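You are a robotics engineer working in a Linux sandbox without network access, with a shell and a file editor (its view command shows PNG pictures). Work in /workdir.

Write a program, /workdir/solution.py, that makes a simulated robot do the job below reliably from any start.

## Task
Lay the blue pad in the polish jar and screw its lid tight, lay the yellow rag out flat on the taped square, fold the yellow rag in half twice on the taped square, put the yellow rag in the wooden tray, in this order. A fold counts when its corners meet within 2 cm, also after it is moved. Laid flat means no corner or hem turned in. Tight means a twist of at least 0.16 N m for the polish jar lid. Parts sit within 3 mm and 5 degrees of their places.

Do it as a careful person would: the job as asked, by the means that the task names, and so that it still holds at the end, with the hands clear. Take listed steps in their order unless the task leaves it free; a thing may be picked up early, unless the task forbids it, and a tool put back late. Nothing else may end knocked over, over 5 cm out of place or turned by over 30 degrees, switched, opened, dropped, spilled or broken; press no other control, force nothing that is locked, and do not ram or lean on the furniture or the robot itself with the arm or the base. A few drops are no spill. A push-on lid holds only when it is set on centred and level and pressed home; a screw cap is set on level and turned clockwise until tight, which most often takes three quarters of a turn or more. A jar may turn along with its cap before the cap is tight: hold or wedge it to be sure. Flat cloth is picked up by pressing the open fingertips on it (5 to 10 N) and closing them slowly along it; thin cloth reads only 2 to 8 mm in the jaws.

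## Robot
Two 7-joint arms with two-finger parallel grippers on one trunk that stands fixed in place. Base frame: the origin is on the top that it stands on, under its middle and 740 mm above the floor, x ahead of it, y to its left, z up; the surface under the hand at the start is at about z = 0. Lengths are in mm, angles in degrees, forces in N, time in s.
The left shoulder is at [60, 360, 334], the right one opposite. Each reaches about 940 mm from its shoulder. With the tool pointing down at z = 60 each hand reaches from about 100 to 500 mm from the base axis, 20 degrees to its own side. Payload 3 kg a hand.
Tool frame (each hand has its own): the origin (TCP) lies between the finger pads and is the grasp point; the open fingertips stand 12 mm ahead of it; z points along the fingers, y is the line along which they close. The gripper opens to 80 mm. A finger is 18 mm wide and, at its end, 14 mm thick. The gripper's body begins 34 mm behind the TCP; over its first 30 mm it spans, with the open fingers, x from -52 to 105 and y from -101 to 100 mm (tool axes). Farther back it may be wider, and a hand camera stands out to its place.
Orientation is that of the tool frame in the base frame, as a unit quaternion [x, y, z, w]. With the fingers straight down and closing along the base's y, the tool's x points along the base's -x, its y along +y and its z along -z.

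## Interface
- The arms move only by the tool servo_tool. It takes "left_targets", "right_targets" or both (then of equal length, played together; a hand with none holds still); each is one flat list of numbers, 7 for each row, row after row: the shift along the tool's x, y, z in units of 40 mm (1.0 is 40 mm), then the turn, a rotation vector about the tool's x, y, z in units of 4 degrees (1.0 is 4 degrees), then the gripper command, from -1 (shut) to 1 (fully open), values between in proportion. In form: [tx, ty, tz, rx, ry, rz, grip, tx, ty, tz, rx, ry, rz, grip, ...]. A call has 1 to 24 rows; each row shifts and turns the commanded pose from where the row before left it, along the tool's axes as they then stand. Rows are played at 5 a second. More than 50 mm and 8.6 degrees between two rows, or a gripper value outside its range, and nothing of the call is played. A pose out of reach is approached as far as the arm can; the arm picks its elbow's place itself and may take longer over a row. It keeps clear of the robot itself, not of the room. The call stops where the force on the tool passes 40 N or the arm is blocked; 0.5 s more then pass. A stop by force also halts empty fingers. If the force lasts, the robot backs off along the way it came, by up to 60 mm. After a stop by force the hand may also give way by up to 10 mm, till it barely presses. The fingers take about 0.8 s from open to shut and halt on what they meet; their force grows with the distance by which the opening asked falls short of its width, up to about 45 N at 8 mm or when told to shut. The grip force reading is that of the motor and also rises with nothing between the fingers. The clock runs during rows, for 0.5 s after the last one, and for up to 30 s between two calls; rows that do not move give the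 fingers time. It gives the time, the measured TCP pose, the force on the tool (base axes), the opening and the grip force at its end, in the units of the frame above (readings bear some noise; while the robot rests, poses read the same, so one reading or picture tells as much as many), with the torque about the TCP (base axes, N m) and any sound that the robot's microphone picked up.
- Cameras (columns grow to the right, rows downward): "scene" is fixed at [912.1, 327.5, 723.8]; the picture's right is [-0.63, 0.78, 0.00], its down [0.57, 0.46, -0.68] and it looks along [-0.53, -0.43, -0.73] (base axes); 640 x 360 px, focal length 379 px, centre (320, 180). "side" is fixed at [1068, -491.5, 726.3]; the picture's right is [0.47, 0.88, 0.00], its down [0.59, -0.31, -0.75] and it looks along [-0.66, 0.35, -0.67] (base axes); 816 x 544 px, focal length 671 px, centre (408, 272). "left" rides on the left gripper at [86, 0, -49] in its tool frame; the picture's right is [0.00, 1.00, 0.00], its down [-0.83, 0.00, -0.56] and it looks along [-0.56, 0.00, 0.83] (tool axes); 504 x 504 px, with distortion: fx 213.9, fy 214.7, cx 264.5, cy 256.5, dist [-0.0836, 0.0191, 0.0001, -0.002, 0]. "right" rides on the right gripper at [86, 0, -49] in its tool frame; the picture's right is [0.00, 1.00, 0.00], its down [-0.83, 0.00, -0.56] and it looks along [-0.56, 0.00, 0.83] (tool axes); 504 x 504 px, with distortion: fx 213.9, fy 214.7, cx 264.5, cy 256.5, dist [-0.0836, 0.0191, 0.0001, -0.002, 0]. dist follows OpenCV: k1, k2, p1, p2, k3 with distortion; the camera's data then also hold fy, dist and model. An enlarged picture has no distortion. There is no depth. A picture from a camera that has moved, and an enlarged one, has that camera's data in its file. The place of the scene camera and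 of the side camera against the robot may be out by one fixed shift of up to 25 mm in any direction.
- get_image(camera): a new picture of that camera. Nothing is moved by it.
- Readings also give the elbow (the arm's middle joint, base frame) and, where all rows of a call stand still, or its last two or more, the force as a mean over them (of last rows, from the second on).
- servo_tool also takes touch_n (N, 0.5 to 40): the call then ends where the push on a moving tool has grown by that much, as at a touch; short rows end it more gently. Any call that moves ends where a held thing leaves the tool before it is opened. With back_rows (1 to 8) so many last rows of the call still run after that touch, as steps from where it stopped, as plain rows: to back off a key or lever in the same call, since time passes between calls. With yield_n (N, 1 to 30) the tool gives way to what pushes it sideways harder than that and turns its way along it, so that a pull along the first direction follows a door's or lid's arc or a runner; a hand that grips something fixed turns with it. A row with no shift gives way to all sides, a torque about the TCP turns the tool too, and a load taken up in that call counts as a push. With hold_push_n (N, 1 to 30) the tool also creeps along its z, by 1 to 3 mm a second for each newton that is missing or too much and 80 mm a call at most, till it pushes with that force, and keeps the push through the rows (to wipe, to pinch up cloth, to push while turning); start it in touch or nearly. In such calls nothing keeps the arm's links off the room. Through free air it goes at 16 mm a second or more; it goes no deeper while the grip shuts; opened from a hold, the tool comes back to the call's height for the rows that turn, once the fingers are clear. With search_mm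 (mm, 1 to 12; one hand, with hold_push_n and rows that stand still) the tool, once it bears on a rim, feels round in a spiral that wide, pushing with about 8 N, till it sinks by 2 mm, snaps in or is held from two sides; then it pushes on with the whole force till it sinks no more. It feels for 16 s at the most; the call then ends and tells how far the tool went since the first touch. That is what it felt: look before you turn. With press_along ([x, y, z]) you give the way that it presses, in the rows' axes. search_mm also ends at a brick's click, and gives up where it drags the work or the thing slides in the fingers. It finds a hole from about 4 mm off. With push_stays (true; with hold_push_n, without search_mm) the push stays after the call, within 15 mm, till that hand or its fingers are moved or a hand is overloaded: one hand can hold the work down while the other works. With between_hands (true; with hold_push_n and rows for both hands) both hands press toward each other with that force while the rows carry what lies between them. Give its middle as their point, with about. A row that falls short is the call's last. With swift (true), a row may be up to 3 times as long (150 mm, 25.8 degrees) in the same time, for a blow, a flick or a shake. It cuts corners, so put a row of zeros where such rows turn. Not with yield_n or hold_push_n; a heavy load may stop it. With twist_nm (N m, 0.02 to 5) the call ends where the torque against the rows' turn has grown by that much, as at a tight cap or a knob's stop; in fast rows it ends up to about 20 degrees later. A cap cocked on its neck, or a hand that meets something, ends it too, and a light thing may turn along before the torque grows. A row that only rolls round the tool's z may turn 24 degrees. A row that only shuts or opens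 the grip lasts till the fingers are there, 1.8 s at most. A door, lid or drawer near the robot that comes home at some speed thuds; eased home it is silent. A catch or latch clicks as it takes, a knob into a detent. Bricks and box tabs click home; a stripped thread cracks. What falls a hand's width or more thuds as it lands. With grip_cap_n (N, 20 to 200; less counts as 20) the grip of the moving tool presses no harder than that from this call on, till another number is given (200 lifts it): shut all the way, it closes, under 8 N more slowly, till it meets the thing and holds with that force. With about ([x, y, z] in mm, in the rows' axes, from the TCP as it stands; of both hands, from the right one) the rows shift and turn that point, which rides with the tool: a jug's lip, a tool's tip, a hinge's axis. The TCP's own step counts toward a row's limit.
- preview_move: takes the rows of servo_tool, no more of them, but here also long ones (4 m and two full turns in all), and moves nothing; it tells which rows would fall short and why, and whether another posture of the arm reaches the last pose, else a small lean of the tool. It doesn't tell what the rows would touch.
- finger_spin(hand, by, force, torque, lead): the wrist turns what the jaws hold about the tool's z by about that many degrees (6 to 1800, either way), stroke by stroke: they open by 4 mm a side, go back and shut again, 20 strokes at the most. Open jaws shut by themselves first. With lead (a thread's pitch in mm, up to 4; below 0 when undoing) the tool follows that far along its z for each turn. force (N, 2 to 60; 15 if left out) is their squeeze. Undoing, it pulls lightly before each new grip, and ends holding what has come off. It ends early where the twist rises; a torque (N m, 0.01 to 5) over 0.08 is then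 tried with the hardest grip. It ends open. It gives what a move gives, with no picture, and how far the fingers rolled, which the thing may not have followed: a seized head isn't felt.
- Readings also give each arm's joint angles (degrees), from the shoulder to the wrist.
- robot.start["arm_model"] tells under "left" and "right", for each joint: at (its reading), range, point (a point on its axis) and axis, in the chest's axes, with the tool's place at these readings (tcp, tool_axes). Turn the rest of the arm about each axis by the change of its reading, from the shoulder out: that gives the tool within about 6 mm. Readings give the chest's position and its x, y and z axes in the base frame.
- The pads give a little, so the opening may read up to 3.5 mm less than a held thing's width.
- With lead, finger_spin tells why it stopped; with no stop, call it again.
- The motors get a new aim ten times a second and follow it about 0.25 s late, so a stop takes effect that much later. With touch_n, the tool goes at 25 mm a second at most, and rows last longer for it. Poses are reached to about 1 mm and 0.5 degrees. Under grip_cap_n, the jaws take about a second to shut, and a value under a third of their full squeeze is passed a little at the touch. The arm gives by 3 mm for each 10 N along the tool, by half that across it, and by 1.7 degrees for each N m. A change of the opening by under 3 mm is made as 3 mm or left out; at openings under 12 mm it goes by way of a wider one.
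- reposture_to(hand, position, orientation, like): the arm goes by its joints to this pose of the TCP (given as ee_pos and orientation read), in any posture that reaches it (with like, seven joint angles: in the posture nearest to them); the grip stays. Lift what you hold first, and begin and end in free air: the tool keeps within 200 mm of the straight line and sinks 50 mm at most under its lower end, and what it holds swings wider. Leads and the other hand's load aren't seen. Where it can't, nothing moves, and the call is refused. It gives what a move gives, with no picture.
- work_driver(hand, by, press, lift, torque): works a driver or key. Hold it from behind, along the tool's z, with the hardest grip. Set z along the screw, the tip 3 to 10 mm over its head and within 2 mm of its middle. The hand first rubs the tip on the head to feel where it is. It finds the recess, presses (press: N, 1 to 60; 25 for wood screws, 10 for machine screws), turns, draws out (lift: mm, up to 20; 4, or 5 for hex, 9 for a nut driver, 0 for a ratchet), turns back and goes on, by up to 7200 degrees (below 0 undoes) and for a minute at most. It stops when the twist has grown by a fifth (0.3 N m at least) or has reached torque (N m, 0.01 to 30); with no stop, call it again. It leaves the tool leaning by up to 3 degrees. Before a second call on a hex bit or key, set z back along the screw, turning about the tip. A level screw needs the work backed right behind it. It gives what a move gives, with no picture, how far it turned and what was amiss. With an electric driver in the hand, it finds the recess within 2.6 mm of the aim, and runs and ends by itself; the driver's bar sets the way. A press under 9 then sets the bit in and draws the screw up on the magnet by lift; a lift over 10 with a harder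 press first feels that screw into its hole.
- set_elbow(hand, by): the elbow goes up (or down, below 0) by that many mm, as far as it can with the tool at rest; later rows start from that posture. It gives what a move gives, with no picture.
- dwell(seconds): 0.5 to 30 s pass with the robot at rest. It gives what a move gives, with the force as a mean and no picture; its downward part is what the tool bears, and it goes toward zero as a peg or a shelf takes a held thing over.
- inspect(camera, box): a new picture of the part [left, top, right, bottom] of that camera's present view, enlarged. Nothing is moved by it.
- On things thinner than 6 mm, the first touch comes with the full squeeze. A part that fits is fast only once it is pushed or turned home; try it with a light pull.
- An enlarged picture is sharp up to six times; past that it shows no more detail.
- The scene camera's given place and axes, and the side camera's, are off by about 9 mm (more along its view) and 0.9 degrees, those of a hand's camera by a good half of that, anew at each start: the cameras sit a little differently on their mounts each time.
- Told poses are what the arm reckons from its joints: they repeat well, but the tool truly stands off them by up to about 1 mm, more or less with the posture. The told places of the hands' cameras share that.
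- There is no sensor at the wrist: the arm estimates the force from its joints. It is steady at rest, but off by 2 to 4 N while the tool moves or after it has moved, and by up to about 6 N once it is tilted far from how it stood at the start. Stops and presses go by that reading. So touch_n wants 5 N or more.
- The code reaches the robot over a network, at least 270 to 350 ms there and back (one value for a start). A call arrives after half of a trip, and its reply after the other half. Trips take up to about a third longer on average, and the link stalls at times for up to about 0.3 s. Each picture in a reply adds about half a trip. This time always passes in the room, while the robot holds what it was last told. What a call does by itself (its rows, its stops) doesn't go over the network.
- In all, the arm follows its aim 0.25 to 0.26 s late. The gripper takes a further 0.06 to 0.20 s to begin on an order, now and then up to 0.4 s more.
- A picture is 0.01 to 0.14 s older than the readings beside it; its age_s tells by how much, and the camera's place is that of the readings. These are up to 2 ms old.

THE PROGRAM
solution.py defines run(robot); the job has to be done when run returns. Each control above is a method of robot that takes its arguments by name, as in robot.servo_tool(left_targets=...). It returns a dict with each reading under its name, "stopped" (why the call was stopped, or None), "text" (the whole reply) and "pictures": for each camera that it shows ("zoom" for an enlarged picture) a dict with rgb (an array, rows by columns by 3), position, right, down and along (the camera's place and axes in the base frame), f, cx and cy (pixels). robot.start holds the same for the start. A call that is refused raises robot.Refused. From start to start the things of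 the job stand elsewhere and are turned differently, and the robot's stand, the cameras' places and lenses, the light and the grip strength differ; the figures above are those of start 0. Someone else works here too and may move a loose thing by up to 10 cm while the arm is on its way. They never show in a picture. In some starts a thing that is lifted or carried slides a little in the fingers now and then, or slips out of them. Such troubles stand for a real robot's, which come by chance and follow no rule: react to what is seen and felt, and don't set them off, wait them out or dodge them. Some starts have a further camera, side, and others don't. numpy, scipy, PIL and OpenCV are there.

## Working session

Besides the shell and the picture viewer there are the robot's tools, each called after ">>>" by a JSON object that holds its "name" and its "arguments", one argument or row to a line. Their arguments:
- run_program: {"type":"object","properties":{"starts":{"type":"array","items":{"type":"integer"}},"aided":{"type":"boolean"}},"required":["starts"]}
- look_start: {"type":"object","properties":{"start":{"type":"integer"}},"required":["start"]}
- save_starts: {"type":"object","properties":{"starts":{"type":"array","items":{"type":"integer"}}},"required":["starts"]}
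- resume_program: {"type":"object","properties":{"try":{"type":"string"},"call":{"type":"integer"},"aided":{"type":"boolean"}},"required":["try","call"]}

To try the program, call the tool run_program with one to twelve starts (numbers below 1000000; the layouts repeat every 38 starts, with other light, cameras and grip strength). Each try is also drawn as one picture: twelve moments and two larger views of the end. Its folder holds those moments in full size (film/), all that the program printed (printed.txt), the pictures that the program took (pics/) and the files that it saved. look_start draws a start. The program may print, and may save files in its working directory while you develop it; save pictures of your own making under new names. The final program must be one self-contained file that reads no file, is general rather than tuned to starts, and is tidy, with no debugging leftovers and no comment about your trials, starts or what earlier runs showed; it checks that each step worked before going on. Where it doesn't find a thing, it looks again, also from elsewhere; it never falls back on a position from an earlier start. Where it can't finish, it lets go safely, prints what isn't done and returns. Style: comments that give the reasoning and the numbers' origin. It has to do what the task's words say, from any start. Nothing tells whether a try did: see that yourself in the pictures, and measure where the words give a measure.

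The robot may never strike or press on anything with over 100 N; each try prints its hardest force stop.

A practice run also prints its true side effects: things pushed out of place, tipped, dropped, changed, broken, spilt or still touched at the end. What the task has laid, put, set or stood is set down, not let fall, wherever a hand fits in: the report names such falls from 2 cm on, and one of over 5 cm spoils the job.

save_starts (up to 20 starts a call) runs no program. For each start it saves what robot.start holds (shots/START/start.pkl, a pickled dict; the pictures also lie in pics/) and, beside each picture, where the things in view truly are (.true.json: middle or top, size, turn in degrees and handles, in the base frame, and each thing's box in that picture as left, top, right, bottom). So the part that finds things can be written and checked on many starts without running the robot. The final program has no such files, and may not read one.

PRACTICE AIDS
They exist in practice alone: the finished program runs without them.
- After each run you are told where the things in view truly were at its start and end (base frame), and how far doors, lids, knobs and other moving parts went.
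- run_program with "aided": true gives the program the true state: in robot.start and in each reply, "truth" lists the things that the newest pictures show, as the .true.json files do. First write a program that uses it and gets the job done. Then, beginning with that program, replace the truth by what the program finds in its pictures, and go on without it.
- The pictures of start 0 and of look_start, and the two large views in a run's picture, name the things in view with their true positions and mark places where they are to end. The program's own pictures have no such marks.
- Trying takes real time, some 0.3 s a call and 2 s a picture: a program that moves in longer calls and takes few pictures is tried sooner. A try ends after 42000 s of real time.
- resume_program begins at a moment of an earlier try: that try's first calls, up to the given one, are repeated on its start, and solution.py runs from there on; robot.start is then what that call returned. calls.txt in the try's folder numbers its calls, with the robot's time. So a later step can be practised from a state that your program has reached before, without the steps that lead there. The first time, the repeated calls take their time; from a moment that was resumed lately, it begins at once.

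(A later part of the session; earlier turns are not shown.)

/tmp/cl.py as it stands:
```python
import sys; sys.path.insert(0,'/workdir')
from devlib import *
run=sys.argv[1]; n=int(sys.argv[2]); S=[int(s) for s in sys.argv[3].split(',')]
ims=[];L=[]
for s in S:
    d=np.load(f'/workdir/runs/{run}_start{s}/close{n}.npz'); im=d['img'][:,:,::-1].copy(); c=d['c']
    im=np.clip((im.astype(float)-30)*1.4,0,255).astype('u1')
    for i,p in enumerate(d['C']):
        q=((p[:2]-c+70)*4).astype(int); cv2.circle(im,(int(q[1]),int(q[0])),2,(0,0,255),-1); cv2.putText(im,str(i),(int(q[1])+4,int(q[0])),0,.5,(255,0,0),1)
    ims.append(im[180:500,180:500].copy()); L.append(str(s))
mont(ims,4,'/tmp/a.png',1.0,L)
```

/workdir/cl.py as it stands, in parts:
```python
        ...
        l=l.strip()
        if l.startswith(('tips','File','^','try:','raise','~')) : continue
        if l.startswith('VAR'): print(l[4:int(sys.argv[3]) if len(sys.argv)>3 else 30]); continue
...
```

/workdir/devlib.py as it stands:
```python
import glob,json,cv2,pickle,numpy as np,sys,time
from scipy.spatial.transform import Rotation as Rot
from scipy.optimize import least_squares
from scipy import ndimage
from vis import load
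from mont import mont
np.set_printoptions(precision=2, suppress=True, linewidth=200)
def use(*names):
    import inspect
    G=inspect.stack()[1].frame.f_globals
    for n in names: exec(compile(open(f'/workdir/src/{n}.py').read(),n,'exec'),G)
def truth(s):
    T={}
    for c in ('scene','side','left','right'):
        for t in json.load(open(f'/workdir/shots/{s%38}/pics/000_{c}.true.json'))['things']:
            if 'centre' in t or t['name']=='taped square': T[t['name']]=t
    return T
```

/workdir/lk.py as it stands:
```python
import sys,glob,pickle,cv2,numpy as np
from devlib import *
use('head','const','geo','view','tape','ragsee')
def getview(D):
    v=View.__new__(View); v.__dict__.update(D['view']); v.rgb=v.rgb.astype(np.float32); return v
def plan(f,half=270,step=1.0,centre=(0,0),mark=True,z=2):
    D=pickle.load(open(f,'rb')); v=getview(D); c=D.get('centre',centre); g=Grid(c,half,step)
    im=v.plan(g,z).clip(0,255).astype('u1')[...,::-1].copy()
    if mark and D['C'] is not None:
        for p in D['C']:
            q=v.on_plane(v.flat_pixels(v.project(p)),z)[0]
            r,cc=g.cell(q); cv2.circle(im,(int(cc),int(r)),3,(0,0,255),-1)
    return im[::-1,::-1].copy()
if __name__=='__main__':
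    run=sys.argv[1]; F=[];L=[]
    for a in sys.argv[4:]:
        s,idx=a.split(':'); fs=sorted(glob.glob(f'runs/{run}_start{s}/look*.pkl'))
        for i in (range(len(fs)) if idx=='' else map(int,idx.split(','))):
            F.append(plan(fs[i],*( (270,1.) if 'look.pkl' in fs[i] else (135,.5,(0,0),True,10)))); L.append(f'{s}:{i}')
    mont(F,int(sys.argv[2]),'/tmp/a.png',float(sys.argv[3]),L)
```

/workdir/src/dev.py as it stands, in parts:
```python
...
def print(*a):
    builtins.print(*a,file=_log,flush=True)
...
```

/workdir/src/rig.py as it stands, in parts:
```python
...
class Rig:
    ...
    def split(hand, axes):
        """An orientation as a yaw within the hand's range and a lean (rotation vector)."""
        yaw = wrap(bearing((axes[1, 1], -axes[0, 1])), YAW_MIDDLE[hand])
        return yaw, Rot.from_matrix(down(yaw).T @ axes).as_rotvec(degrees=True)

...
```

>>> {"name": "run_program", "arguments": {
  "starts": [38,39,40,41,42,45,46,47,49,51,64,70],
  "aided": true
}}

```text
start 38: the program ran to its end; ended at 172 s after 96 calls; force stops 0; side effects: none; picture: runs/040_start38/film.png
truly, at the start (base frame, mm): polish jar middle [467.0, 188.0, 38.0], turned 161.0 degrees; blue polish pad middle [542.0, 163.0, 20.0], turned 161.0 degrees; polish jar lid middle [649.0, 168.0, 16.0], turned 90.0 degrees; yellow rag middle [472.0, -135.0, 19.0], its own corners [[579.0, -167.0, 1.0], [546.0, -86.0, 1.0], [496.0, -42.0, 24.0], [334.0, -226.0, 2.0]], 29% lying open; taped square top [480.0, -140.0, 0.0], turned 90.0 degrees; wooden tray top [545.0, -499.0, 6.0], turned 83.0 degrees; polish board middle [542.0, 163.0, 6.0], turned 161.0 degrees; wooden tray middle [545.0, -499.0, 20.0], turned 83.0 degrees
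truly, at the end (base frame, mm): polish jar middle [467.0, 188.0, 38.0], turned 161.0 degrees; blue polish pad middle [542.0, 163.0, 20.0], turned 161.0 degrees; polish jar lid middle [649.0, 168.0, 16.0], turned 90.0 degrees; yellow rag middle [489.0, -174.0, 1.0], its own corners [[655.0, -363.0, 1.0], [689.0, -31.0, 1.0], [317.0, 11.0, 1.0], [292.0, -316.0, 1.0]], 100% lying open; taped square top [480.0, -140.0, 0.0], turned 90.0 degrees; wooden tray top [545.0, -499.0, 6.0], turned 83.0 degrees; polish board middle [542.0, 163.0, 6.0], turned 161.0 degrees

start 39: the program ran to its end; ended at 197 s after 99 calls; force stops 1, the hardest at 40 N; side effects: none; picture: runs/040_start39/film.png
truly, at the start (base frame, mm): polish jar middle [427.0, 193.0, 38.0], turned 164.0 degrees; blue polish pad middle [635.0, 179.0, 15.0], turned 50.0 degrees; polish jar lid middle [605.0, 108.0, 15.0], turned 114.0 degrees; yellow rag middle [472.0, -135.0, 19.0], its own corners [[579.0, -167.0, 1.0], [546.0, -86.0, 1.0], [496.0, -42.0, 24.0], [334.0, -226.0, 2.0]], 29% lying open; taped square top [480.0, -140.0, 0.0], turned 90.0 degrees; wooden tray top [479.0, -508.0, 6.0], turned 102.0 degrees; polish board middle [504.0, 171.0, 6.0], turned 164.0 degrees; wooden tray middle [479.0, -508.0, 20.0], turned 102.0 degrees
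truly, at the end (base frame, mm): polish jar middle [427.0, 193.0, 38.0], turned 164.0 degrees; blue polish pad middle [635.0, 179.0, 15.0], turned 50.0 degrees; polish jar lid middle [605.0, 108.0, 15.0], turned 114.0 degrees; yellow rag middle [493.0, -149.0, 1.0], its own corners [[674.0, -325.0, 1.0], [682.0, 9.0, 1.0], [309.0, 22.0, 4.0], [302.0, -313.0, 1.0]], 100% lying open; taped square top [480.0, -140.0, 0.0], turned 90.0 degrees; wooden tray top [479.0, -508.0, 6.0], turned 102.0 degrees; polish board middle [504.0, 171.0, 6.0], turned 164.0 degrees

start 40: the program ran to its end; ended at 180 s after 97 calls; force stops 0; side effects: none; picture: runs/040_start40/film.png
truly, at the start (base frame, mm): polish jar middle [461.0, 175.0, 38.0], turned 174.0 degrees; blue polish pad middle [541.0, 166.0, 20.0], turned 174.0 degrees; polish jar lid middle [622.0, 178.0, 19.0], turned -51.0 degrees; yellow rag middle [472.0, -135.0, 19.0], its own corners [[579.0, -167.0, 1.0], [546.0, -86.0, 1.0], [496.0, -42.0, 24.0], [334.0, -226.0, 2.0]], 29% lying open; taped square top [480.0, -140.0, 0.0], turned 90.0 degrees; wooden tray top [473.0, -491.0, 6.0], turned 90.0 degrees; polish board middle [541.0, 166.0, 6.0], turned 174.0 degrees; wooden tray middle [473.0, -491.0, 20.0], turned 90.0 degrees
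truly, at the end (base frame, mm): polish jar middle [461.0, 175.0, 38.0], turned 174.0 degrees; blue polish pad middle [541.0, 166.0, 20.0], turned 174.0 degrees; polish jar lid middle [622.0, 178.0, 19.0], turned -51.0 degrees; yellow rag middle [476.0, -170.0, 2.0], its own corners [[629.0, -367.0, 1.0], [680.0, -36.0, 1.0], [312.0, 22.0, 2.0], [284.0, -310.0, 1.0]], 97% lying open; taped square top [480.0, -140.0, 0.0], turned 90.0 degrees; wooden tray top [473.0, -491.0, 6.0], turned 90.0 degrees; polish board middle [541.0, 166.0, 6.0], turned 174.0 degrees

start 41: the program ran to its end; ended at 199 s after 88 calls; force stops 0; side effects: none; picture: runs/040_start41/film.png
truly, at the start (base frame, mm): polish jar middle [451.0, 167.0, 38.0], turned 174.0 degrees; blue polish pad middle [530.0, 159.0, 20.0], turned 174.0 degrees; polish jar lid middle [632.0, 188.0, 16.0], turned -35.0 degrees; yellow rag middle [472.0, -135.0, 19.0], its own corners [[579.0, -167.0, 1.0], [546.0, -86.0, 1.0], [496.0, -42.0, 24.0], [334.0, -226.0, 2.0]], 29% lying open; taped square top [480.0, -140.0, 0.0], turned 90.0 degrees; wooden tray top [524.0, -503.0, 6.0], turned 92.0 degrees; polish board middle [530.0, 159.0, 6.0], turned 174.0 degrees; wooden tray middle [524.0, -503.0, 20.0], turned 92.0 degrees
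truly, at the end (base frame, mm): polish jar middle [451.0, 167.0, 38.0], turned 174.0 degrees; blue polish pad middle [530.0, 159.0, 20.0], turned 174.0 degrees; polish jar lid middle [632.0, 188.0, 16.0], turned -35.0 degrees; yellow rag middle [485.0, -138.0, 1.0], its own corners [[645.0, 57.0, 1.0], [440.0, -44.0, 4.0], [318.0, -323.0, 1.0], [653.0, -320.0, 2.0]], 94% lying open; taped square top [480.0, -140.0, 0.0], turned 90.0 degrees; wooden tray top [524.0, -503.0, 6.0], turned 92.0 degrees; polish board middle [530.0, 159.0, 6.0], turned 174.0 degrees

start 42: the program ran to its end; ended at 189 s after 98 calls; force stops 0; side effects: none; picture: runs/040_start42/film.png
truly, at the start (base frame, mm): polish jar middle [424.0, 187.0, 38.0], turned 173.0 degrees; blue polish pad middle [504.0, 177.0, 20.0], turned 173.0 degrees; polish jar lid middle [605.0, 199.0, 17.0], turned -16.0 degrees; yellow rag middle [472.0, -135.0, 19.0], its own corners [[579.0, -167.0, 1.0], [546.0, -86.0, 1.0], [496.0, -42.0, 24.0], [334.0, -226.0, 2.0]], 29% lying open; taped square top [480.0, -140.0, 0.0], turned 90.0 degrees; wooden tray top [534.0, -507.0, 6.0], turned 85.0 degrees; polish board middle [504.0, 177.0, 6.0], turned 173.0 degrees; wooden tray middle [534.0, -507.0, 20.0], turned 85.0 degrees
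truly, at the end (base frame, mm): polish jar middle [424.0, 187.0, 38.0], turned 173.0 degrees; blue polish pad middle [504.0, 177.0, 20.0], turned 173.0 degrees; polish jar lid middle [605.0, 199.0, 17.0], turned -16.0 degrees; yellow rag middle [492.0, -159.0, 1.0], its own corners [[667.0, -341.0, 1.0], [685.0, -8.0, 1.0], [314.0, 22.0, 1.0], [292.0, -313.0, 2.0]], 100% lying open; taped square top [480.0, -140.0, 0.0], turned 90.0 degrees; wooden tray top [534.0, -507.0, 6.0], turned 85.0 degrees; polish board middle [504.0, 177.0, 6.0], turned 173.0 degrees

start 45: the program ran to its end; ended at 200 s after 98 calls; force stops 0; side effects: none; picture: runs/040_start45/film.png
truly, at the start (base frame, mm): polish jar middle [433.0, 179.0, 38.0], turned 180.0 degrees; blue polish pad middle [513.0, 178.0, 20.0], turned 180.0 degrees; polish jar lid middle [633.0, 178.0, 18.0], turned -163.0 degrees; yellow rag middle [472.0, -135.0, 19.0], its own corners [[579.0, -167.0, 1.0], [546.0, -86.0, 1.0], [496.0, -42.0, 24.0], [334.0, -226.0, 2.0]], 29% lying open; taped square top [480.0, -140.0, 0.0], turned 90.0 degrees; wooden tray top [570.0, -493.0, 6.0], turned 87.0 degrees; polish board middle [513.0, 178.0, 6.0], turned 180.0 degrees; wooden tray middle [570.0, -493.0, 20.0], turned 87.0 degrees
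truly, at the end (base frame, mm): polish jar middle [433.0, 179.0, 38.0], turned 180.0 degrees; blue polish pad middle [513.0, 178.0, 20.0], turned 180.0 degrees; polish jar lid middle [633.0, 178.0, 18.0], turned -163.0 degrees; yellow rag middle [481.0, -173.0, 1.0], its own corners [[652.0, -356.0, 1.0], [675.0, -23.0, 1.0], [303.0, 2.0, 1.0], [291.0, -325.0, 1.0]], 99% lying open; taped square top [480.0, -140.0, 0.0], turned 90.0 degrees; wooden tray top [570.0, -493.0, 6.0], turned 87.0 degrees; polish board middle [513.0, 178.0, 6.0], turned 180.0 degrees

start 46: the program ran to its end; ended at 199 s after 102 calls; force stops 0; side effects: none; picture: runs/040_start46/film.png
truly, at the start (base frame, mm): polish jar middle [427.0, 191.0, 38.0], turned 173.0 degrees; blue polish pad middle [506.0, 181.0, 20.0], turned 173.0 degrees; polish jar lid middle [618.0, 124.0, 14.0], turned 142.0 degrees; yellow rag middle [472.0, -135.0, 19.0], its own corners [[579.0, -167.0, 1.0], [546.0, -86.0, 1.0], [496.0, -42.0, 24.0], [334.0, -226.0, 2.0]], 29% lying open; taped square top [480.0, -140.0, 0.0], turned 90.0 degrees; wooden tray top [561.0, -490.0, 6.0], turned 86.0 degrees; polish board middle [506.0, 181.0, 6.0], turned 173.0 degrees; wooden tray middle [561.0, -490.0, 20.0], turned 86.0 degrees
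truly, at the end (base frame, mm): polish jar middle [427.0, 191.0, 38.0], turned 173.0 degrees; blue polish pad middle [506.0, 181.0, 20.0], turned 173.0 degrees; polish jar lid middle [618.0, 124.0, 14.0], turned 142.0 degrees; yellow rag middle [479.0, -157.0, 1.0], its own corners [[645.0, -347.0, 1.0], [678.0, -18.0, 1.0], [309.0, 30.0, 3.0], [278.0, -297.0, 1.0]], 98% lying open; taped square top [480.0, -140.0, 0.0], turned 90.0 degrees; wooden tray top [561.0, -490.0, 6.0], turned 86.0 degrees; polish board middle [506.0, 181.0, 6.0], turned 173.0 degrees

start 47: the program ran to its end; ended at 188 s after 88 calls; force stops 0; side effects: none; picture: runs/040_start47/film.png
truly, at the start (base frame, mm): polish jar middle [483.0, 136.0, 38.0], turned 166.0 degrees; blue polish pad middle [561.0, 116.0, 20.0], turned 166.0 degrees; polish jar lid middle [617.0, 62.0, 19.0], turned -118.0 degrees; yellow rag middle [472.0, -185.0, 19.0], its own corners [[579.0, -217.0, 1.0], [546.0, -136.0, 1.0], [496.0, -92.0, 24.0], [334.0, -276.0, 2.0]], 29% lying open; taped square top [480.0, -190.0, 0.0], turned 90.0 degrees; wooden tray top [489.0, -533.0, 6.0], turned 89.0 degrees; polish board middle [561.0, 116.0, 6.0], turned 166.0 degrees; wooden tray middle [489.0, -533.0, 20.0], turned 89.0 degrees
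truly, at the end (base frame, mm): polish jar middle [483.0, 136.0, 38.0], turned 166.0 degrees; blue polish pad middle [561.0, 116.0, 20.0], turned 166.0 degrees; polish jar lid middle [617.0, 62.0, 19.0], turned -118.0 degrees; yellow rag middle [483.0, -188.0, 1.0], its own corners [[643.0, 8.0, 1.0], [310.0, -7.0, 1.0], [321.0, -382.0, 2.0], [658.0, -368.0, 1.0]], 100% lying open; taped square top [480.0, -190.0, 0.0], turned 90.0 degrees; wooden tray top [489.0, -533.0, 6.0], turned 89.0 degrees; polish board middle [561.0, 116.0, 6.0], turned 166.0 degrees

start 49: the program ran to its end; ended at 181 s after 84 calls; force stops 0; side effects: none; picture: runs/040_start49/film.png
truly, at the start (base frame, mm): polish jar middle [447.0, 170.0, 38.0], turned 173.0 degrees; blue polish pad middle [527.0, 161.0, 20.0], turned 173.0 degrees; polish jar lid middle [599.0, 118.0, 19.0], turned 31.0 degrees; yellow rag middle [422.0, -135.0, 19.0], its own corners [[529.0, -167.0, 1.0], [496.0, -86.0, 1.0], [446.0, -42.0, 24.0], [284.0, -226.0, 2.0]], 29% lying open; taped square top [430.0, -140.0, 0.0], turned 90.0 degrees; wooden tray top [515.0, -494.0, 6.0], turned 86.0 degrees; polish board middle [527.0, 161.0, 6.0], turned 173.0 degrees; wooden tray middle [515.0, -494.0, 20.0], turned 86.0 degrees
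truly, at the end (base frame, mm): polish jar middle [447.0, 170.0, 38.0], turned 173.0 degrees; blue polish pad middle [527.0, 161.0, 20.0], turned 173.0 degrees; polish jar lid middle [599.0, 118.0, 19.0], turned 31.0 degrees; yellow rag middle [400.0, -120.0, 1.0], its own corners [[543.0, 83.0, 1.0], [218.0, 45.0, 9.0], [248.0, -320.0, 5.0], [585.0, -291.0, 3.0]], 99% lying open; taped square top [430.0, -140.0, 0.0], turned 90.0 degrees; wooden tray top [515.0, -494.0, 6.0], turned 86.0 degrees; polish board middle [527.0, 161.0, 6.0], turned 173.0 degrees

start 51: the program ran to its end; ended at 185 s after 93 calls; force stops 0; side effects: none; picture: runs/040_start51/film.png
truly, at the start (base frame, mm): polish jar middle [629.0, 94.0, 33.0], turned 82.0 degrees; blue polish pad middle [534.0, 183.0, 20.0], turned 163.0 degrees; polish jar lid middle [662.0, 181.0, 14.0], turned -101.0 degrees; yellow rag middle [472.0, -135.0, 19.0], its own corners [[579.0, -167.0, 1.0], [546.0, -86.0, 1.0], [496.0, -42.0, 24.0], [334.0, -226.0, 2.0]], 29% lying open; taped square top [480.0, -140.0, 0.0], turned 90.0 degrees; wooden tray top [498.0, -505.0, 6.0], turned 80.0 degrees; polish board middle [534.0, 183.0, 6.0], turned 163.0 degrees; wooden tray middle [498.0, -505.0, 20.0], turned 80.0 degrees
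truly, at the end (base frame, mm): polish jar middle [629.0, 94.0, 33.0], turned 82.0 degrees; blue polish pad middle [534.0, 183.0, 20.0], turned 163.0 degrees; polish jar lid middle [662.0, 181.0, 14.0], turned -101.0 degrees; yellow rag middle [491.0, -152.0, 1.0], its own corners [[308.0, 22.0, 1.0], [296.0, -312.0, 3.0], [674.0, -327.0, 2.0], [684.0, 9.0, 1.0]], 100% lying open; taped square top [480.0, -140.0, 0.0], turned 90.0 degrees; wooden tray top [498.0, -505.0, 6.0], turned 80.0 degrees; polish board middle [534.0, 183.0, 6.0], turned 163.0 degrees

start 64: the program ran to its end; ended at 186 s after 99 calls; force stops 0; side effects: none; picture: runs/040_start64/film.png
truly, at the start (base frame, mm): polish jar middle [460.0, 150.0, 38.0], turned -180.0 degrees; blue polish pad middle [606.0, 103.0, 17.0], turned -132.0 degrees; polish jar lid middle [646.0, 195.0, 15.0], turned 137.0 degrees; yellow rag middle [472.0, -135.0, 19.0], its own corners [[579.0, -167.0, 1.0], [546.0, -86.0, 1.0], [496.0, -42.0, 24.0], [334.0, -226.0, 2.0]], 29% lying open; taped square top [480.0, -140.0, 0.0], turned 90.0 degrees; wooden tray top [504.0, -506.0, 6.0], turned 93.0 degrees; polish board middle [540.0, 150.0, 6.0], turned -180.0 degrees; wooden tray middle [504.0, -506.0, 20.0], turned 93.0 degrees
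truly, at the end (base frame, mm): polish jar middle [460.0, 150.0, 38.0], turned -180.0 degrees; blue polish pad middle [606.0, 103.0, 17.0], turned -132.0 degrees; polish jar lid middle [646.0, 195.0, 15.0], turned 137.0 degrees; yellow rag middle [486.0, -132.0, 1.0], its own corners [[298.0, 34.0, 1.0], [296.0, -297.0, 1.0], [674.0, -300.0, 4.0], [672.0, 36.0, 1.0]], 100% lying open; taped square top [480.0, -140.0, 0.0], turned 90.0 degrees; wooden tray top [504.0, -506.0, 6.0], turned 93.0 degrees; polish board middle [540.0, 150.0, 6.0], turned -180.0 degrees

start 70: the program ran to its end; ended at 176 s after 80 calls; force stops 0; side effects: none; picture: runs/040_start70/film.png
truly, at the start (base frame, mm): polish jar middle [495.0, 133.0, 38.0], turned 177.0 degrees; blue polish pad middle [575.0, 128.0, 20.0], turned 177.0 degrees; polish jar lid middle [652.0, 77.0, 17.0], turned -32.0 degrees; yellow rag middle [472.0, -185.0, 19.0], its own corners [[579.0, -217.0, 1.0], [546.0, -136.0, 1.0], [496.0, -92.0, 24.0], [334.0, -276.0, 2.0]], 29% lying open; taped square top [480.0, -190.0, 0.0], turned 90.0 degrees; wooden tray top [515.0, -547.0, 6.0], turned 83.0 degrees; wooden tray middle [515.0, -547.0, 20.0], turned 83.0 degrees; polish board middle [575.0, 128.0, 6.0], turned 177.0 degrees
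truly, at the end (base frame, mm): polish jar middle [495.0, 133.0, 38.0], turned 177.0 degrees; blue polish pad middle [575.0, 128.0, 20.0], turned 177.0 degrees; polish jar lid middle [652.0, 77.0, 17.0], turned -32.0 degrees; yellow rag middle [464.0, -181.0, 1.0], its own corners [[616.0, 20.0, 1.0], [291.0, -16.0, 12.0], [310.0, -379.0, 3.0], [642.0, -356.0, 1.0]], 98% lying open; taped square top [480.0, -190.0, 0.0], turned 90.0 degrees; wooden tray top [515.0, -547.0, 6.0], turned 83.0 degrees; polish board middle [575.0, 128.0, 6.0], turned 177.0 degrees
```

```bash
cd /workdir; cat > cl2.sh <<'E'
#!/bin/bash
python cl.py "$@" | sed -E 's/ repost [lr] \[[^]]*\] \[[^]]*\]//g; s/CUT:reach[^C]*/CUT:reach /g; s/(CUT:reach )+/CUT:reach /g; s/(CUT:arms )+/CUT:arms /g' | cut -c1-${W:-170}
E
chmod +x cl2.sh; sed -i "s/if l.startswith(('tips',/if l.startswith(('snap','tips',/" cl.py; ./cl2.sh 040 38,39,40,41,42,45,46,47,49,51,64,70 0
```

```text
== 38

28 A33  C^62 0.29 > g(0,9)(-14,-8) p(12.8 w3.2 w2.4) T298 > 3.2 2.4 lay 66 28 0
76 A116 s13 Fz[1,1,16,1]m[-5,0]^20 0.94 > g(-17,-16)(17,-15) p(12.8 w2.0 w2.0) T349 > 2.0 1.8 lay 66 28 0
122 A122 s6 Fz[1,3,1,1]m[14,16]^10 0.99 > g(18,18)(-13,19) p(12.8 w1.8 w3.2) T321 > 1.8 3.2 lay 66 28 0
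171 A122 s10 Fz[1,1,1,1]m[8,-36]^13 1.00 >
== 39

29 A34  C^62 0.29 > g(0,10)(-14,-8) CUT:force p(13.6 w2.7 w2.3) T315 > 2.3 2.3 lay 66 28 1
92 A123 s3 Fz[1,2,1,1]m[-5,-6]^6 0.98 > g(-18,-16)(17,-17) p(12.8 w2.0 w2.0) T368 > 1.2 1.6 lay 66 28 1
143 A124 s4 Fz[1,3,2,1]m[17,4]^7 1.00 > g(18,18)(-14,18) p(12.8 w2.0 w2.0) T334 > 1.6 2.0 lay 66 28 1
195 A125 s5 Fz[1,1,4,1]m[11,-11]^8 1.00 >
== 40

27 A33  C^62 0.29 > g(0,9)(-14,-8) p(12.8 w3.1 w2.5) T299 > 3.1 2.5 lay 35 28 1
84 A115 s16 Fz[1,1,25,1]m[-14,-1]^25 0.93 > g(-18,-15)(16,-16) p(12.8 w2.1 w2.1) T347 > 2.1 1.9 lay 35 28 1
128 A122 s8 Fz[1,6,1,1]m[11,12]^16 0.97 > g(17,19)(-14,18) p(12.8 w1.9 w2.3) T318 > 2.1 2.3 lay 35 28 1
179 A120 s10 Fz[1,1,2,1]m[-4,-34]^22 0.97 >
== 41

28 A33  C^62 0.29 > g(0,10)(-14,-8) p(12.8 w3.6 w1.9) T298 > 3.8 1.9 lay 66 28 0
86 A121 s10 Fz[1,1,15,4]m[2,9]^16 0.97 > g(-16,-16)(20,-13) p(12.8 w0.0 w1.9) p(12.1 w0.0) p(11.4 w0.0)
137 A119 s6 Fz[1,1,4,2]m[2,5]^11 0.96 > g(16,17)(-19,14) p(12.8 w2.6 w0.0) p(12.1 w2.6) T349 > 2.6 2.6 lay 66 28 0
198 A117 s44 Fz[1,4,1,2]m[34,-18]^19 0.94 >
== 42

28 A33  C^62 0.29 > g(0,10)(-14,-8) p(12.8 w3.2 w2.7) T296 > 3.4 2.5 lay 66 28 1
81 A121 s5 Fz[1,1,6,1]m[-10,-2]^18 0.97 > g(-17,-16)(17,-16) p(12.8 w1.9 w1.7) T350 > 1.9 1.7 lay 66 28 1
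130 A122 s6 Fz[1,4,1,1]m[18,16]^12 0.98 > g(18,19)(-13,18) p(12.8 w1.7 w2.3) T317 > 1.7 2.3 lay 66 28 1
188 A124 s6 Fz[1,1,1,2]m[8,-19]^6 1.00 >
== 45

28 A33  C^62 0.29 > g(0,10)(-14,-8) p(12.8 w2.9 w2.4) T295 > 2.9 2.4 lay 35 28 1
85 A115 s14 Fz[1,1,31,1]m[-9,1]^31 0.92 > g(-18,-15)(16,-16) p(12.8 w1.9 w2.3) T349 > 1.9 1.9 lay 35 28 1
137 A122 s9 Fz[1,3,1,1]m[9,14]^18 0.97 > g(17,19)(-14,18) p(12.8 w1.6 w2.2) T336 > 1.6 2.4 lay 35 28 1
198 A121 s6 Fz[1,1,1,1]m[0,-35]^14 0.99 >
== 46

28 A33  C^62 0.29 > g(0,10)(-14,-8) p(12.8 w2.6 w1.7) T295 > 2.6 1.7 lay 66 28 0
76 A121 s6 Fz[1,1,8,3]m[1,7]^11 0.98 > g(-16,-16)(19,-13) p(12.8 w1.7 w2.0) T365 > 1.7 2.0 lay 66 28 0
121 A123 s7 Fz[1,3,4,1]m[6,6]^7 0.99 > g(16,18)(-16,18) p(12.8 w3.0 w0.0) p(12.1 w0.0) p(11.4 w2.3) T303 > 3.0 2.3 lay 66 28 0
197 A120 s12 Fz[1,1,3,1]m[-2,-19]^13 0.98 >
== 47

28 A34  C^62 0.29 > g(0,9)(-14,-8) p(12.8 w2.9 w2.2) T296 > 2.9 2.2 lay 66 28 1
79 A111 s30 Fz[1,1,17,1]m[-19,-3]^18 0.90 > g(-18,-15)(17,-16) p(12.8 w0.0 w2.0) p(12.1 w0.0) p(11.4 w0.0)
128 A112 s31 Fz[1,1,2,1]m[-19,-6]^19 0.92 > g(13,13)(-18,15) p(12.8 w2.2 w1.8) T370 > 2.2 1.5 lay 66 28 1
187 A124 s3 Fz[1,1,1,2]m[3,3]^9 1.00 >
== 49

27 A34  C^62 0.29 > g(0,9)(-14,-8) p(12.8 w3.7 w1.8) T300 > 4.1 1.8 lay 35 28 1
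93 A118 s10 Fz[1,1,26,3]m[-6,13]^26 0.95 > g(-17,-15)(18,-13) CUT:arms CUT:arms
118 A118 s11 Fz[1,1,26,3]m[-6,13]^26 0.95 > g(14,18)(-19,15) p(12.8 w0.0 w1.8) p(12.1 w2.5) T337 > 2.5 1.6 lay 35 28 1
180 A123 s9 Fz[3,1,9,5]m[-32,20]^10 0.99 >
== 51

29 A34  C^62 0.29 > g(0,10)(-14,-8) p(12.8 w3.1 w2.2) T295 > 3.1 2.2 lay 66 28 0
83 A117 s26 Fz[1,1,23,1]m[-9,0]^23 0.93 > g(-18,-15)(17,-15) p(12.8 w2.0 w2.0) T365 > 2.0 2.2 lay 66 28 0
128 A123 s6 Fz[1,5,1,2]m[6,10]^8 0.99 > g(-15,-17)(16,-16) p(12.8 w2.0 w1.8) T313 > 2.0 1.5 lay 66 28 0
184 A124 s3 Fz[2,1,1,3]m[11,-12]^5 1.00 >
== 64

28 A34  C^62 0.29 > g(0,9)(-14,-8) p(12.8 w3.1 w2.3) T295 > 3.1 2.3 lay 66 28 1
77 A110 s4 Fz[1,1,10,1]m[-20,-16]^21 0.89 > g(-18,-16)(17,-16) p(12.8 w2.0 w2.0) T379 > 2.0 2.0 lay 66 28 1
136 A118 s35 Fz[1,1,3,8]m[31,-3]^21 0.95 > g(-14,-18)(17,-15) p(12.8 w2.2 w1.3) T314 > 2.2 1.1 lay 66 28 1
185 A124 s4 Fz[4,1,1,1]m[5,8]^8 1.00 >
== 70

30 A33  C^62 0.29 > g(0,10)(-14,-8) p(12.8 w4.0 w2.5) T299 > 4.0 2.2 lay 35 28 1
84 A113 s6 Fz[1,1,33,4]m[-9,2]^33 0.91 > g(-18,-15)(16,-16) CUT:arms CUT:arms
108 A113 s7 Fz[1,1,33,4]m[-9,2]^33 0.91 > g(15,16)(-17,15) p(12.8 w2.2 w2.2) T333 > 2.5 2.2 lay 35 28 1
175 A121 s5 Fz[1,1,12,3]m[-16,8]^14 0.98 >
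```

```bash
cd /workdir; ls runs/040_start64 | grep snap | tr '\n' ' '; grep snap runs/040_start64/log.txt | cut -c1-150; python - <<'E'
import cv2,glob,numpy as np
F=sorted(glob.glob('runs/040_start64/snap*'))
im=np.vstack([cv2.imread(f) for f in F[1:3]+F[3:6]])
cv2.imwrite('/tmp/a.png',cv2.resize(im,None,fx=.85,fy=.85,interpolation=cv2.INTER_AREA))
E
```

```text
snap00_0hang.jpg snap01_0down.jpg snap02_0open.jpg snap03_1hang.jpg snap04_1down.jpg snap05_1open.jpg snap06_2hang.jpg snap07_2down.jpg snap08_2open.jpg    snap 0 hang [[158,-122,32],[77,101,81],[104,162,372],[108,-160,358]] top 383.0 hands [119,148,370] [120,-148,371]
   snap 1 down [[180,-167,1],[127,114,1],[-160,157,78],[-165,-159,61]] top 78.0 hands [-147,145,65] [-150,-145,66]
   snap 2 open [[180,-168,1],[126,115,1],[-194,158,10],[-192,-169,1]] top 21.0 hands [-147,145,65] [-149,-145,66]
   snap 3 hang [[117,-194,370],[157,-173,67],[110,184,52],[118,189,363]] top 375.0 hands [119,189,371] [120,-191,370]
   snap 4 down [[-129,-189,67],[182,-156,1],[154,214,4],[-128,188,61]] top 67.0 hands [-125,185,68] [-126,-187,66]
   snap 5 open [[-148,-188,1],[181,-157,1],[153,214,3],[-63,119,8]] top 21.0 hands [-125,183,69] [-126,-185,65]
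   snap 6 hang [[109,166,359],[118,-161,360],[92,-133,2],[137,183,31]] top 372.0 hands [119,157,371] [120,-158,370]
   snap 7 down [[-161,168,65],[-156,-160,60],[194,-161,3],[193,175,1]] top 65.0 hands [-149,156,68] [-150,-155,68]
   snap 8 open [[-181,174,1],[-184,-157,1],[194,-161,4],[193,175,1]] top 8.0 hands [-149,156,67] [-150,-154,68]
```

View /tmp/a.png

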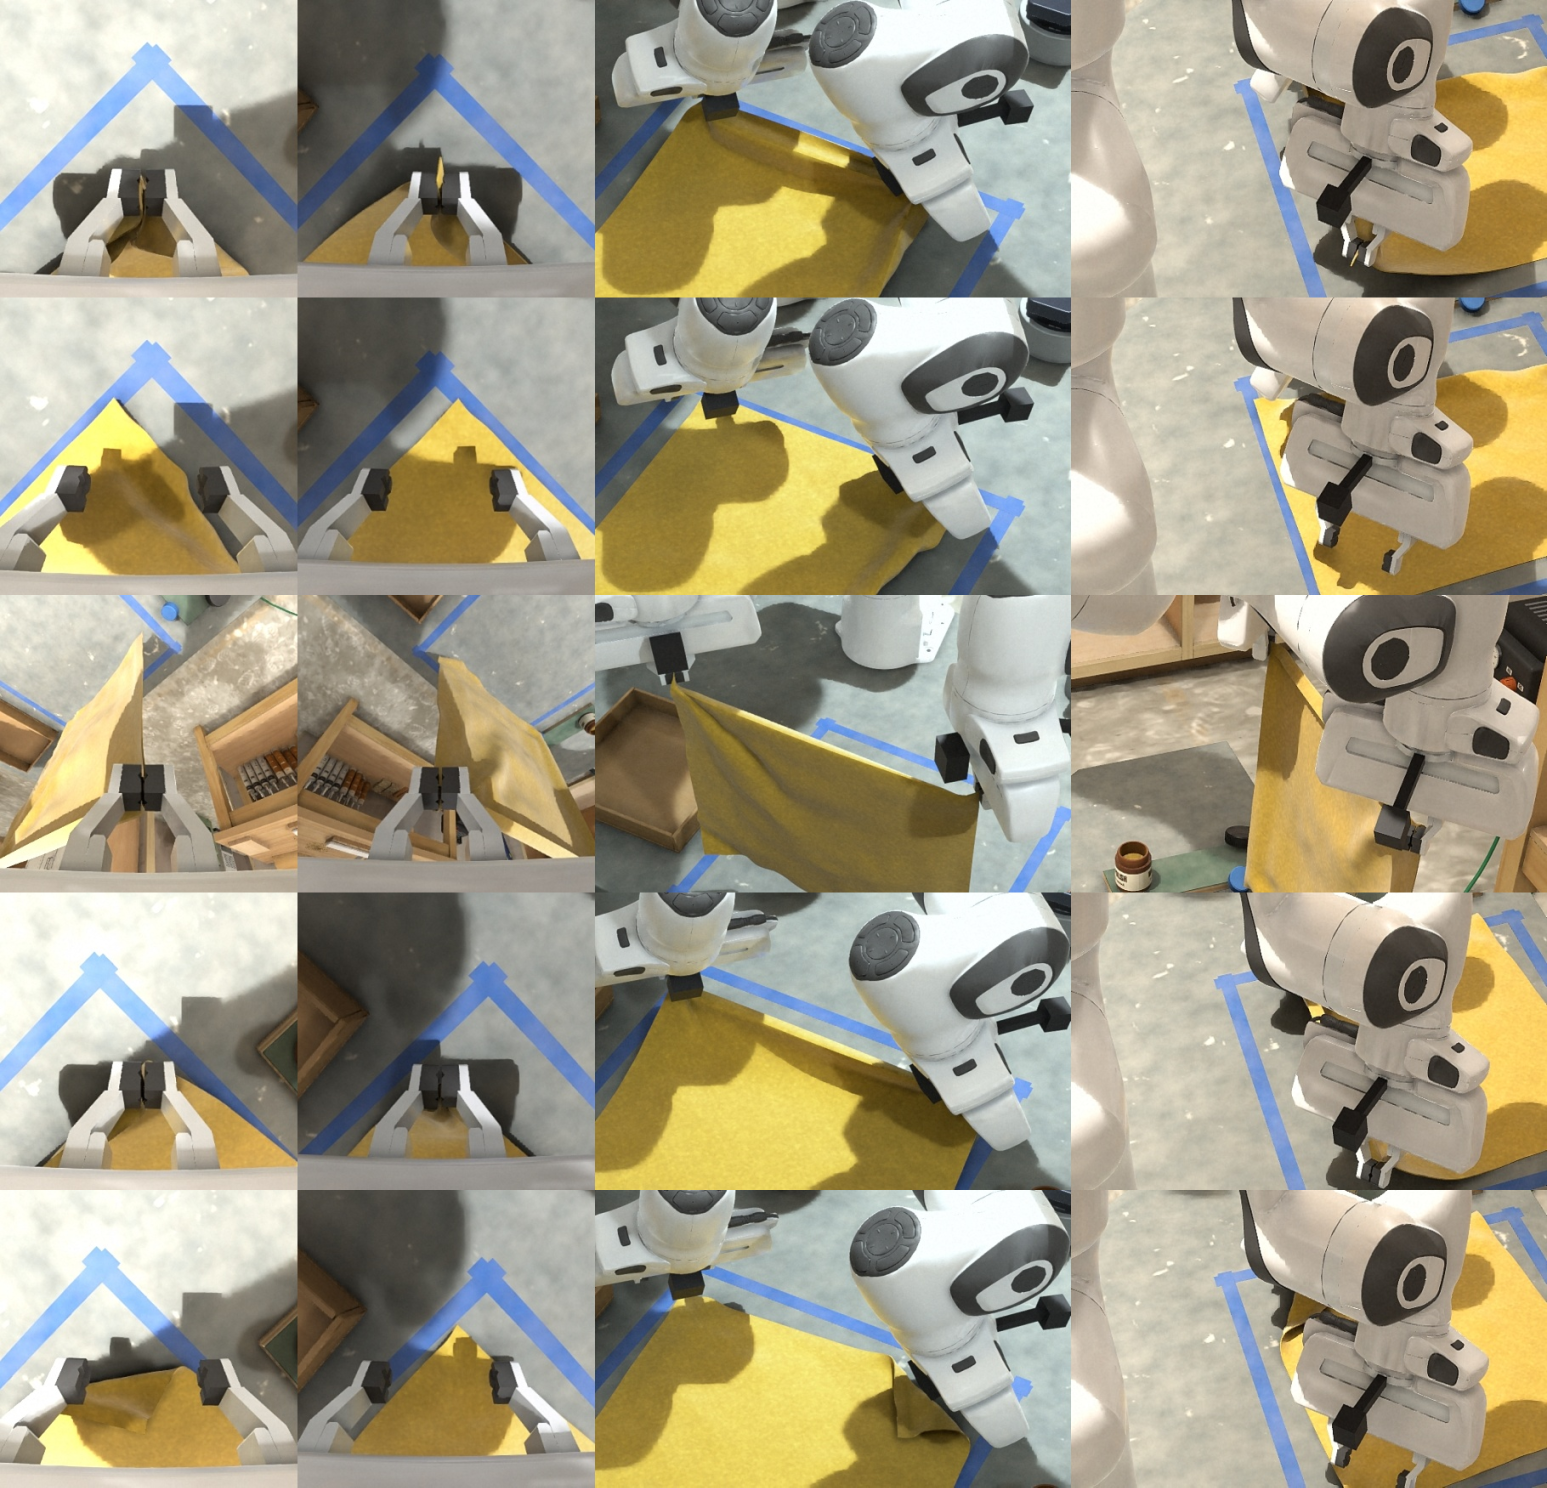

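```bash
cd /workdir; python - <<'E'
import re,numpy as np,json
for s in [38,39,40,41,42,45,46,47,49,51,64,70]:
    L=open(f'runs/040_start{s}/log.txt').read().split('\n'); out=[]
    for i,l in enumerate(L):
        if 'taut' in l: T=re.search(r'taut (\d+) F(-?\d+)',l).groups()
        m=re.match(r'\s+snap \d+ (\w+) (\S+) top (\S+) hands (\S+) (\S+)',l)
        if not m: continue
        C=np.array(json.loads(m[2])); H=np.array([json.loads(m[4]),json.loads(m[5])])
        if m[1]=='down':
            idx=[np.linalg.norm(C-h,axis=1).argmin() for h in H]; D=C[idx]; d=np.linalg.norm(D[0]-D[1])
        if m[1]=='open': out.append('T%s F%s d%d off%s mv%s'%(*T,d,(D-H).tolist(),(C[idx]-D)[:,:2].tolist()))
    print(s,*[o.replace(', ',',') for o in out],sep='\n   ')
E
```

```text
38
   T298 F3 d317 off[[-11,9,13],[-14,-13,-3]] mv[[-31,1],[-18,1]]
   T349 F4 d356 off[[-6,6,-11],[-7,-6,-8]] mv[[-10,27],[-28,17]]
   T321 F6 d318 off[[4,-2,-9],[-7,-7,-10]] mv[[-19,-3],[-34,-12]]
39
   T315 F2 d323 off[[-4,1,12],[-11,-10,-7]] mv[[-36,10],[-37,1]]
   T368 F4 d374 off[[-5,5,-8],[-6,-7,-8]] mv[[-21,-1],[-14,0]]
   T334 F5 d339 off[[-8,7,-8],[-4,-4,-11]] mv[[-16,-8],[-26,-4]]
40
   T299 F4 d314 off[[-8,5,14],[-17,-14,-3]] mv[[-18,2],[-9,7]]
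   T347 F3 d355 off[[-5,5,-9],[-7,-7,-7]] mv[[-1,10],[-5,6]]
   T318 F5 d334 off[[2,0,-7],[-11,-24,-11]] mv[[-3,7],[-20,9]]
41
   T298 F2 d299 off[[-5,4,17],[-2,-1,7]] mv[[-43,8],[-18,-19]]
   T349 F6 d357 off[[-5,7,10],[-11,-11,-11]] mv[[90,-80],[-26,-2]]
42
   T296 F4 d314 off[[-7,8,14],[-16,-14,-3]] mv[[-46,3],[-22,-1]]
   T350 F5 d356 off[[-7,7,-10],[-6,-6,-8]] mv[[-7,23],[-20,14]]
   T317 F3 d330 off[[-5,6,-9],[-13,-15,4]] mv[[-14,3],[-28,-2]]
45
   T295 F3 d315 off[[-12,10,14],[-13,-12,1]] mv[[5,5],[-11,4]]
   T349 F4 d357 off[[-6,6,-9],[-6,-6,-7]] mv[[1,13],[-10,16]]
   T336 F4 d327 off[[2,-3,-6],[4,0,-36]] mv[[-14,-18],[-24,-19]]
46
   T295 F3 d309 off[[-16,15,13],[-3,-3,4]] mv[[-36,-4],[-14,-25]]
   T365 F5 d365 off[[-3,2,0],[-5,-5,0]] mv[[-33,8],[-24,-1]]
   T303 F4 d308 off[[-3,5,7],[-30,-10,-18]] mv[[-22,19],[-28,-2]]
47
   T296 F3 d314 off[[-9,10,12],[-13,-14,-3]] mv[[-26,12],[-33,3]]
   T370 F7 d374 off[[-8,10,-10],[-3,-5,6]] mv[[-38,-5],[-31,-6]]
49
   T300 F2 d304 off[[-5,3,18],[-3,-4,4]] mv[[-17,10],[-9,-9]]
   T337 F4 d346 off[[-8,13,18],[-1,-2,11]] mv[[-37,6],[-13,-13]]
51
   T295 F3 d312 off[[-12,10,13],[-13,-13,-3]] mv[[-33,-2],[-30,-2]]
   T365 F4 d371 off[[-6,6,-8],[-5,-6,-2]] mv[[-33,2],[-21,0]]
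   T313 F4 d325 off[[-3,2,-2],[-16,-14,-19]] mv[[-21,4],[-16,-5]]
64
   T295 F3 d316 off[[-13,12,13],[-16,-14,-5]] mv[[-34,1],[-27,-10]]
   T379 F6 d377 off[[-3,5,-8],[-3,-4,2]] mv[[65,-69],[-19,1]]
   T314 F3 d328 off[[-12,12,-2],[-6,-6,-8]] mv[[-20,6],[-28,3]]
70
   T299 F2 d301 off[[1,-4,14],[-15,-14,-2]] mv[[-8,14],[-9,5]]
   T333 F4 d316 off[[8,-6,9],[3,2,9]] mv[[-31,19],[-7,-28]]
```

```bash
cd /workdir; python lk.py 039 6 0.5 46:5,6 47:5,6 40:2,3,5,6,7 42:1,2,3,4 45:2,5,6,7 64:3,4,5,6,7 70:7,8
```

```text
(no output)
```

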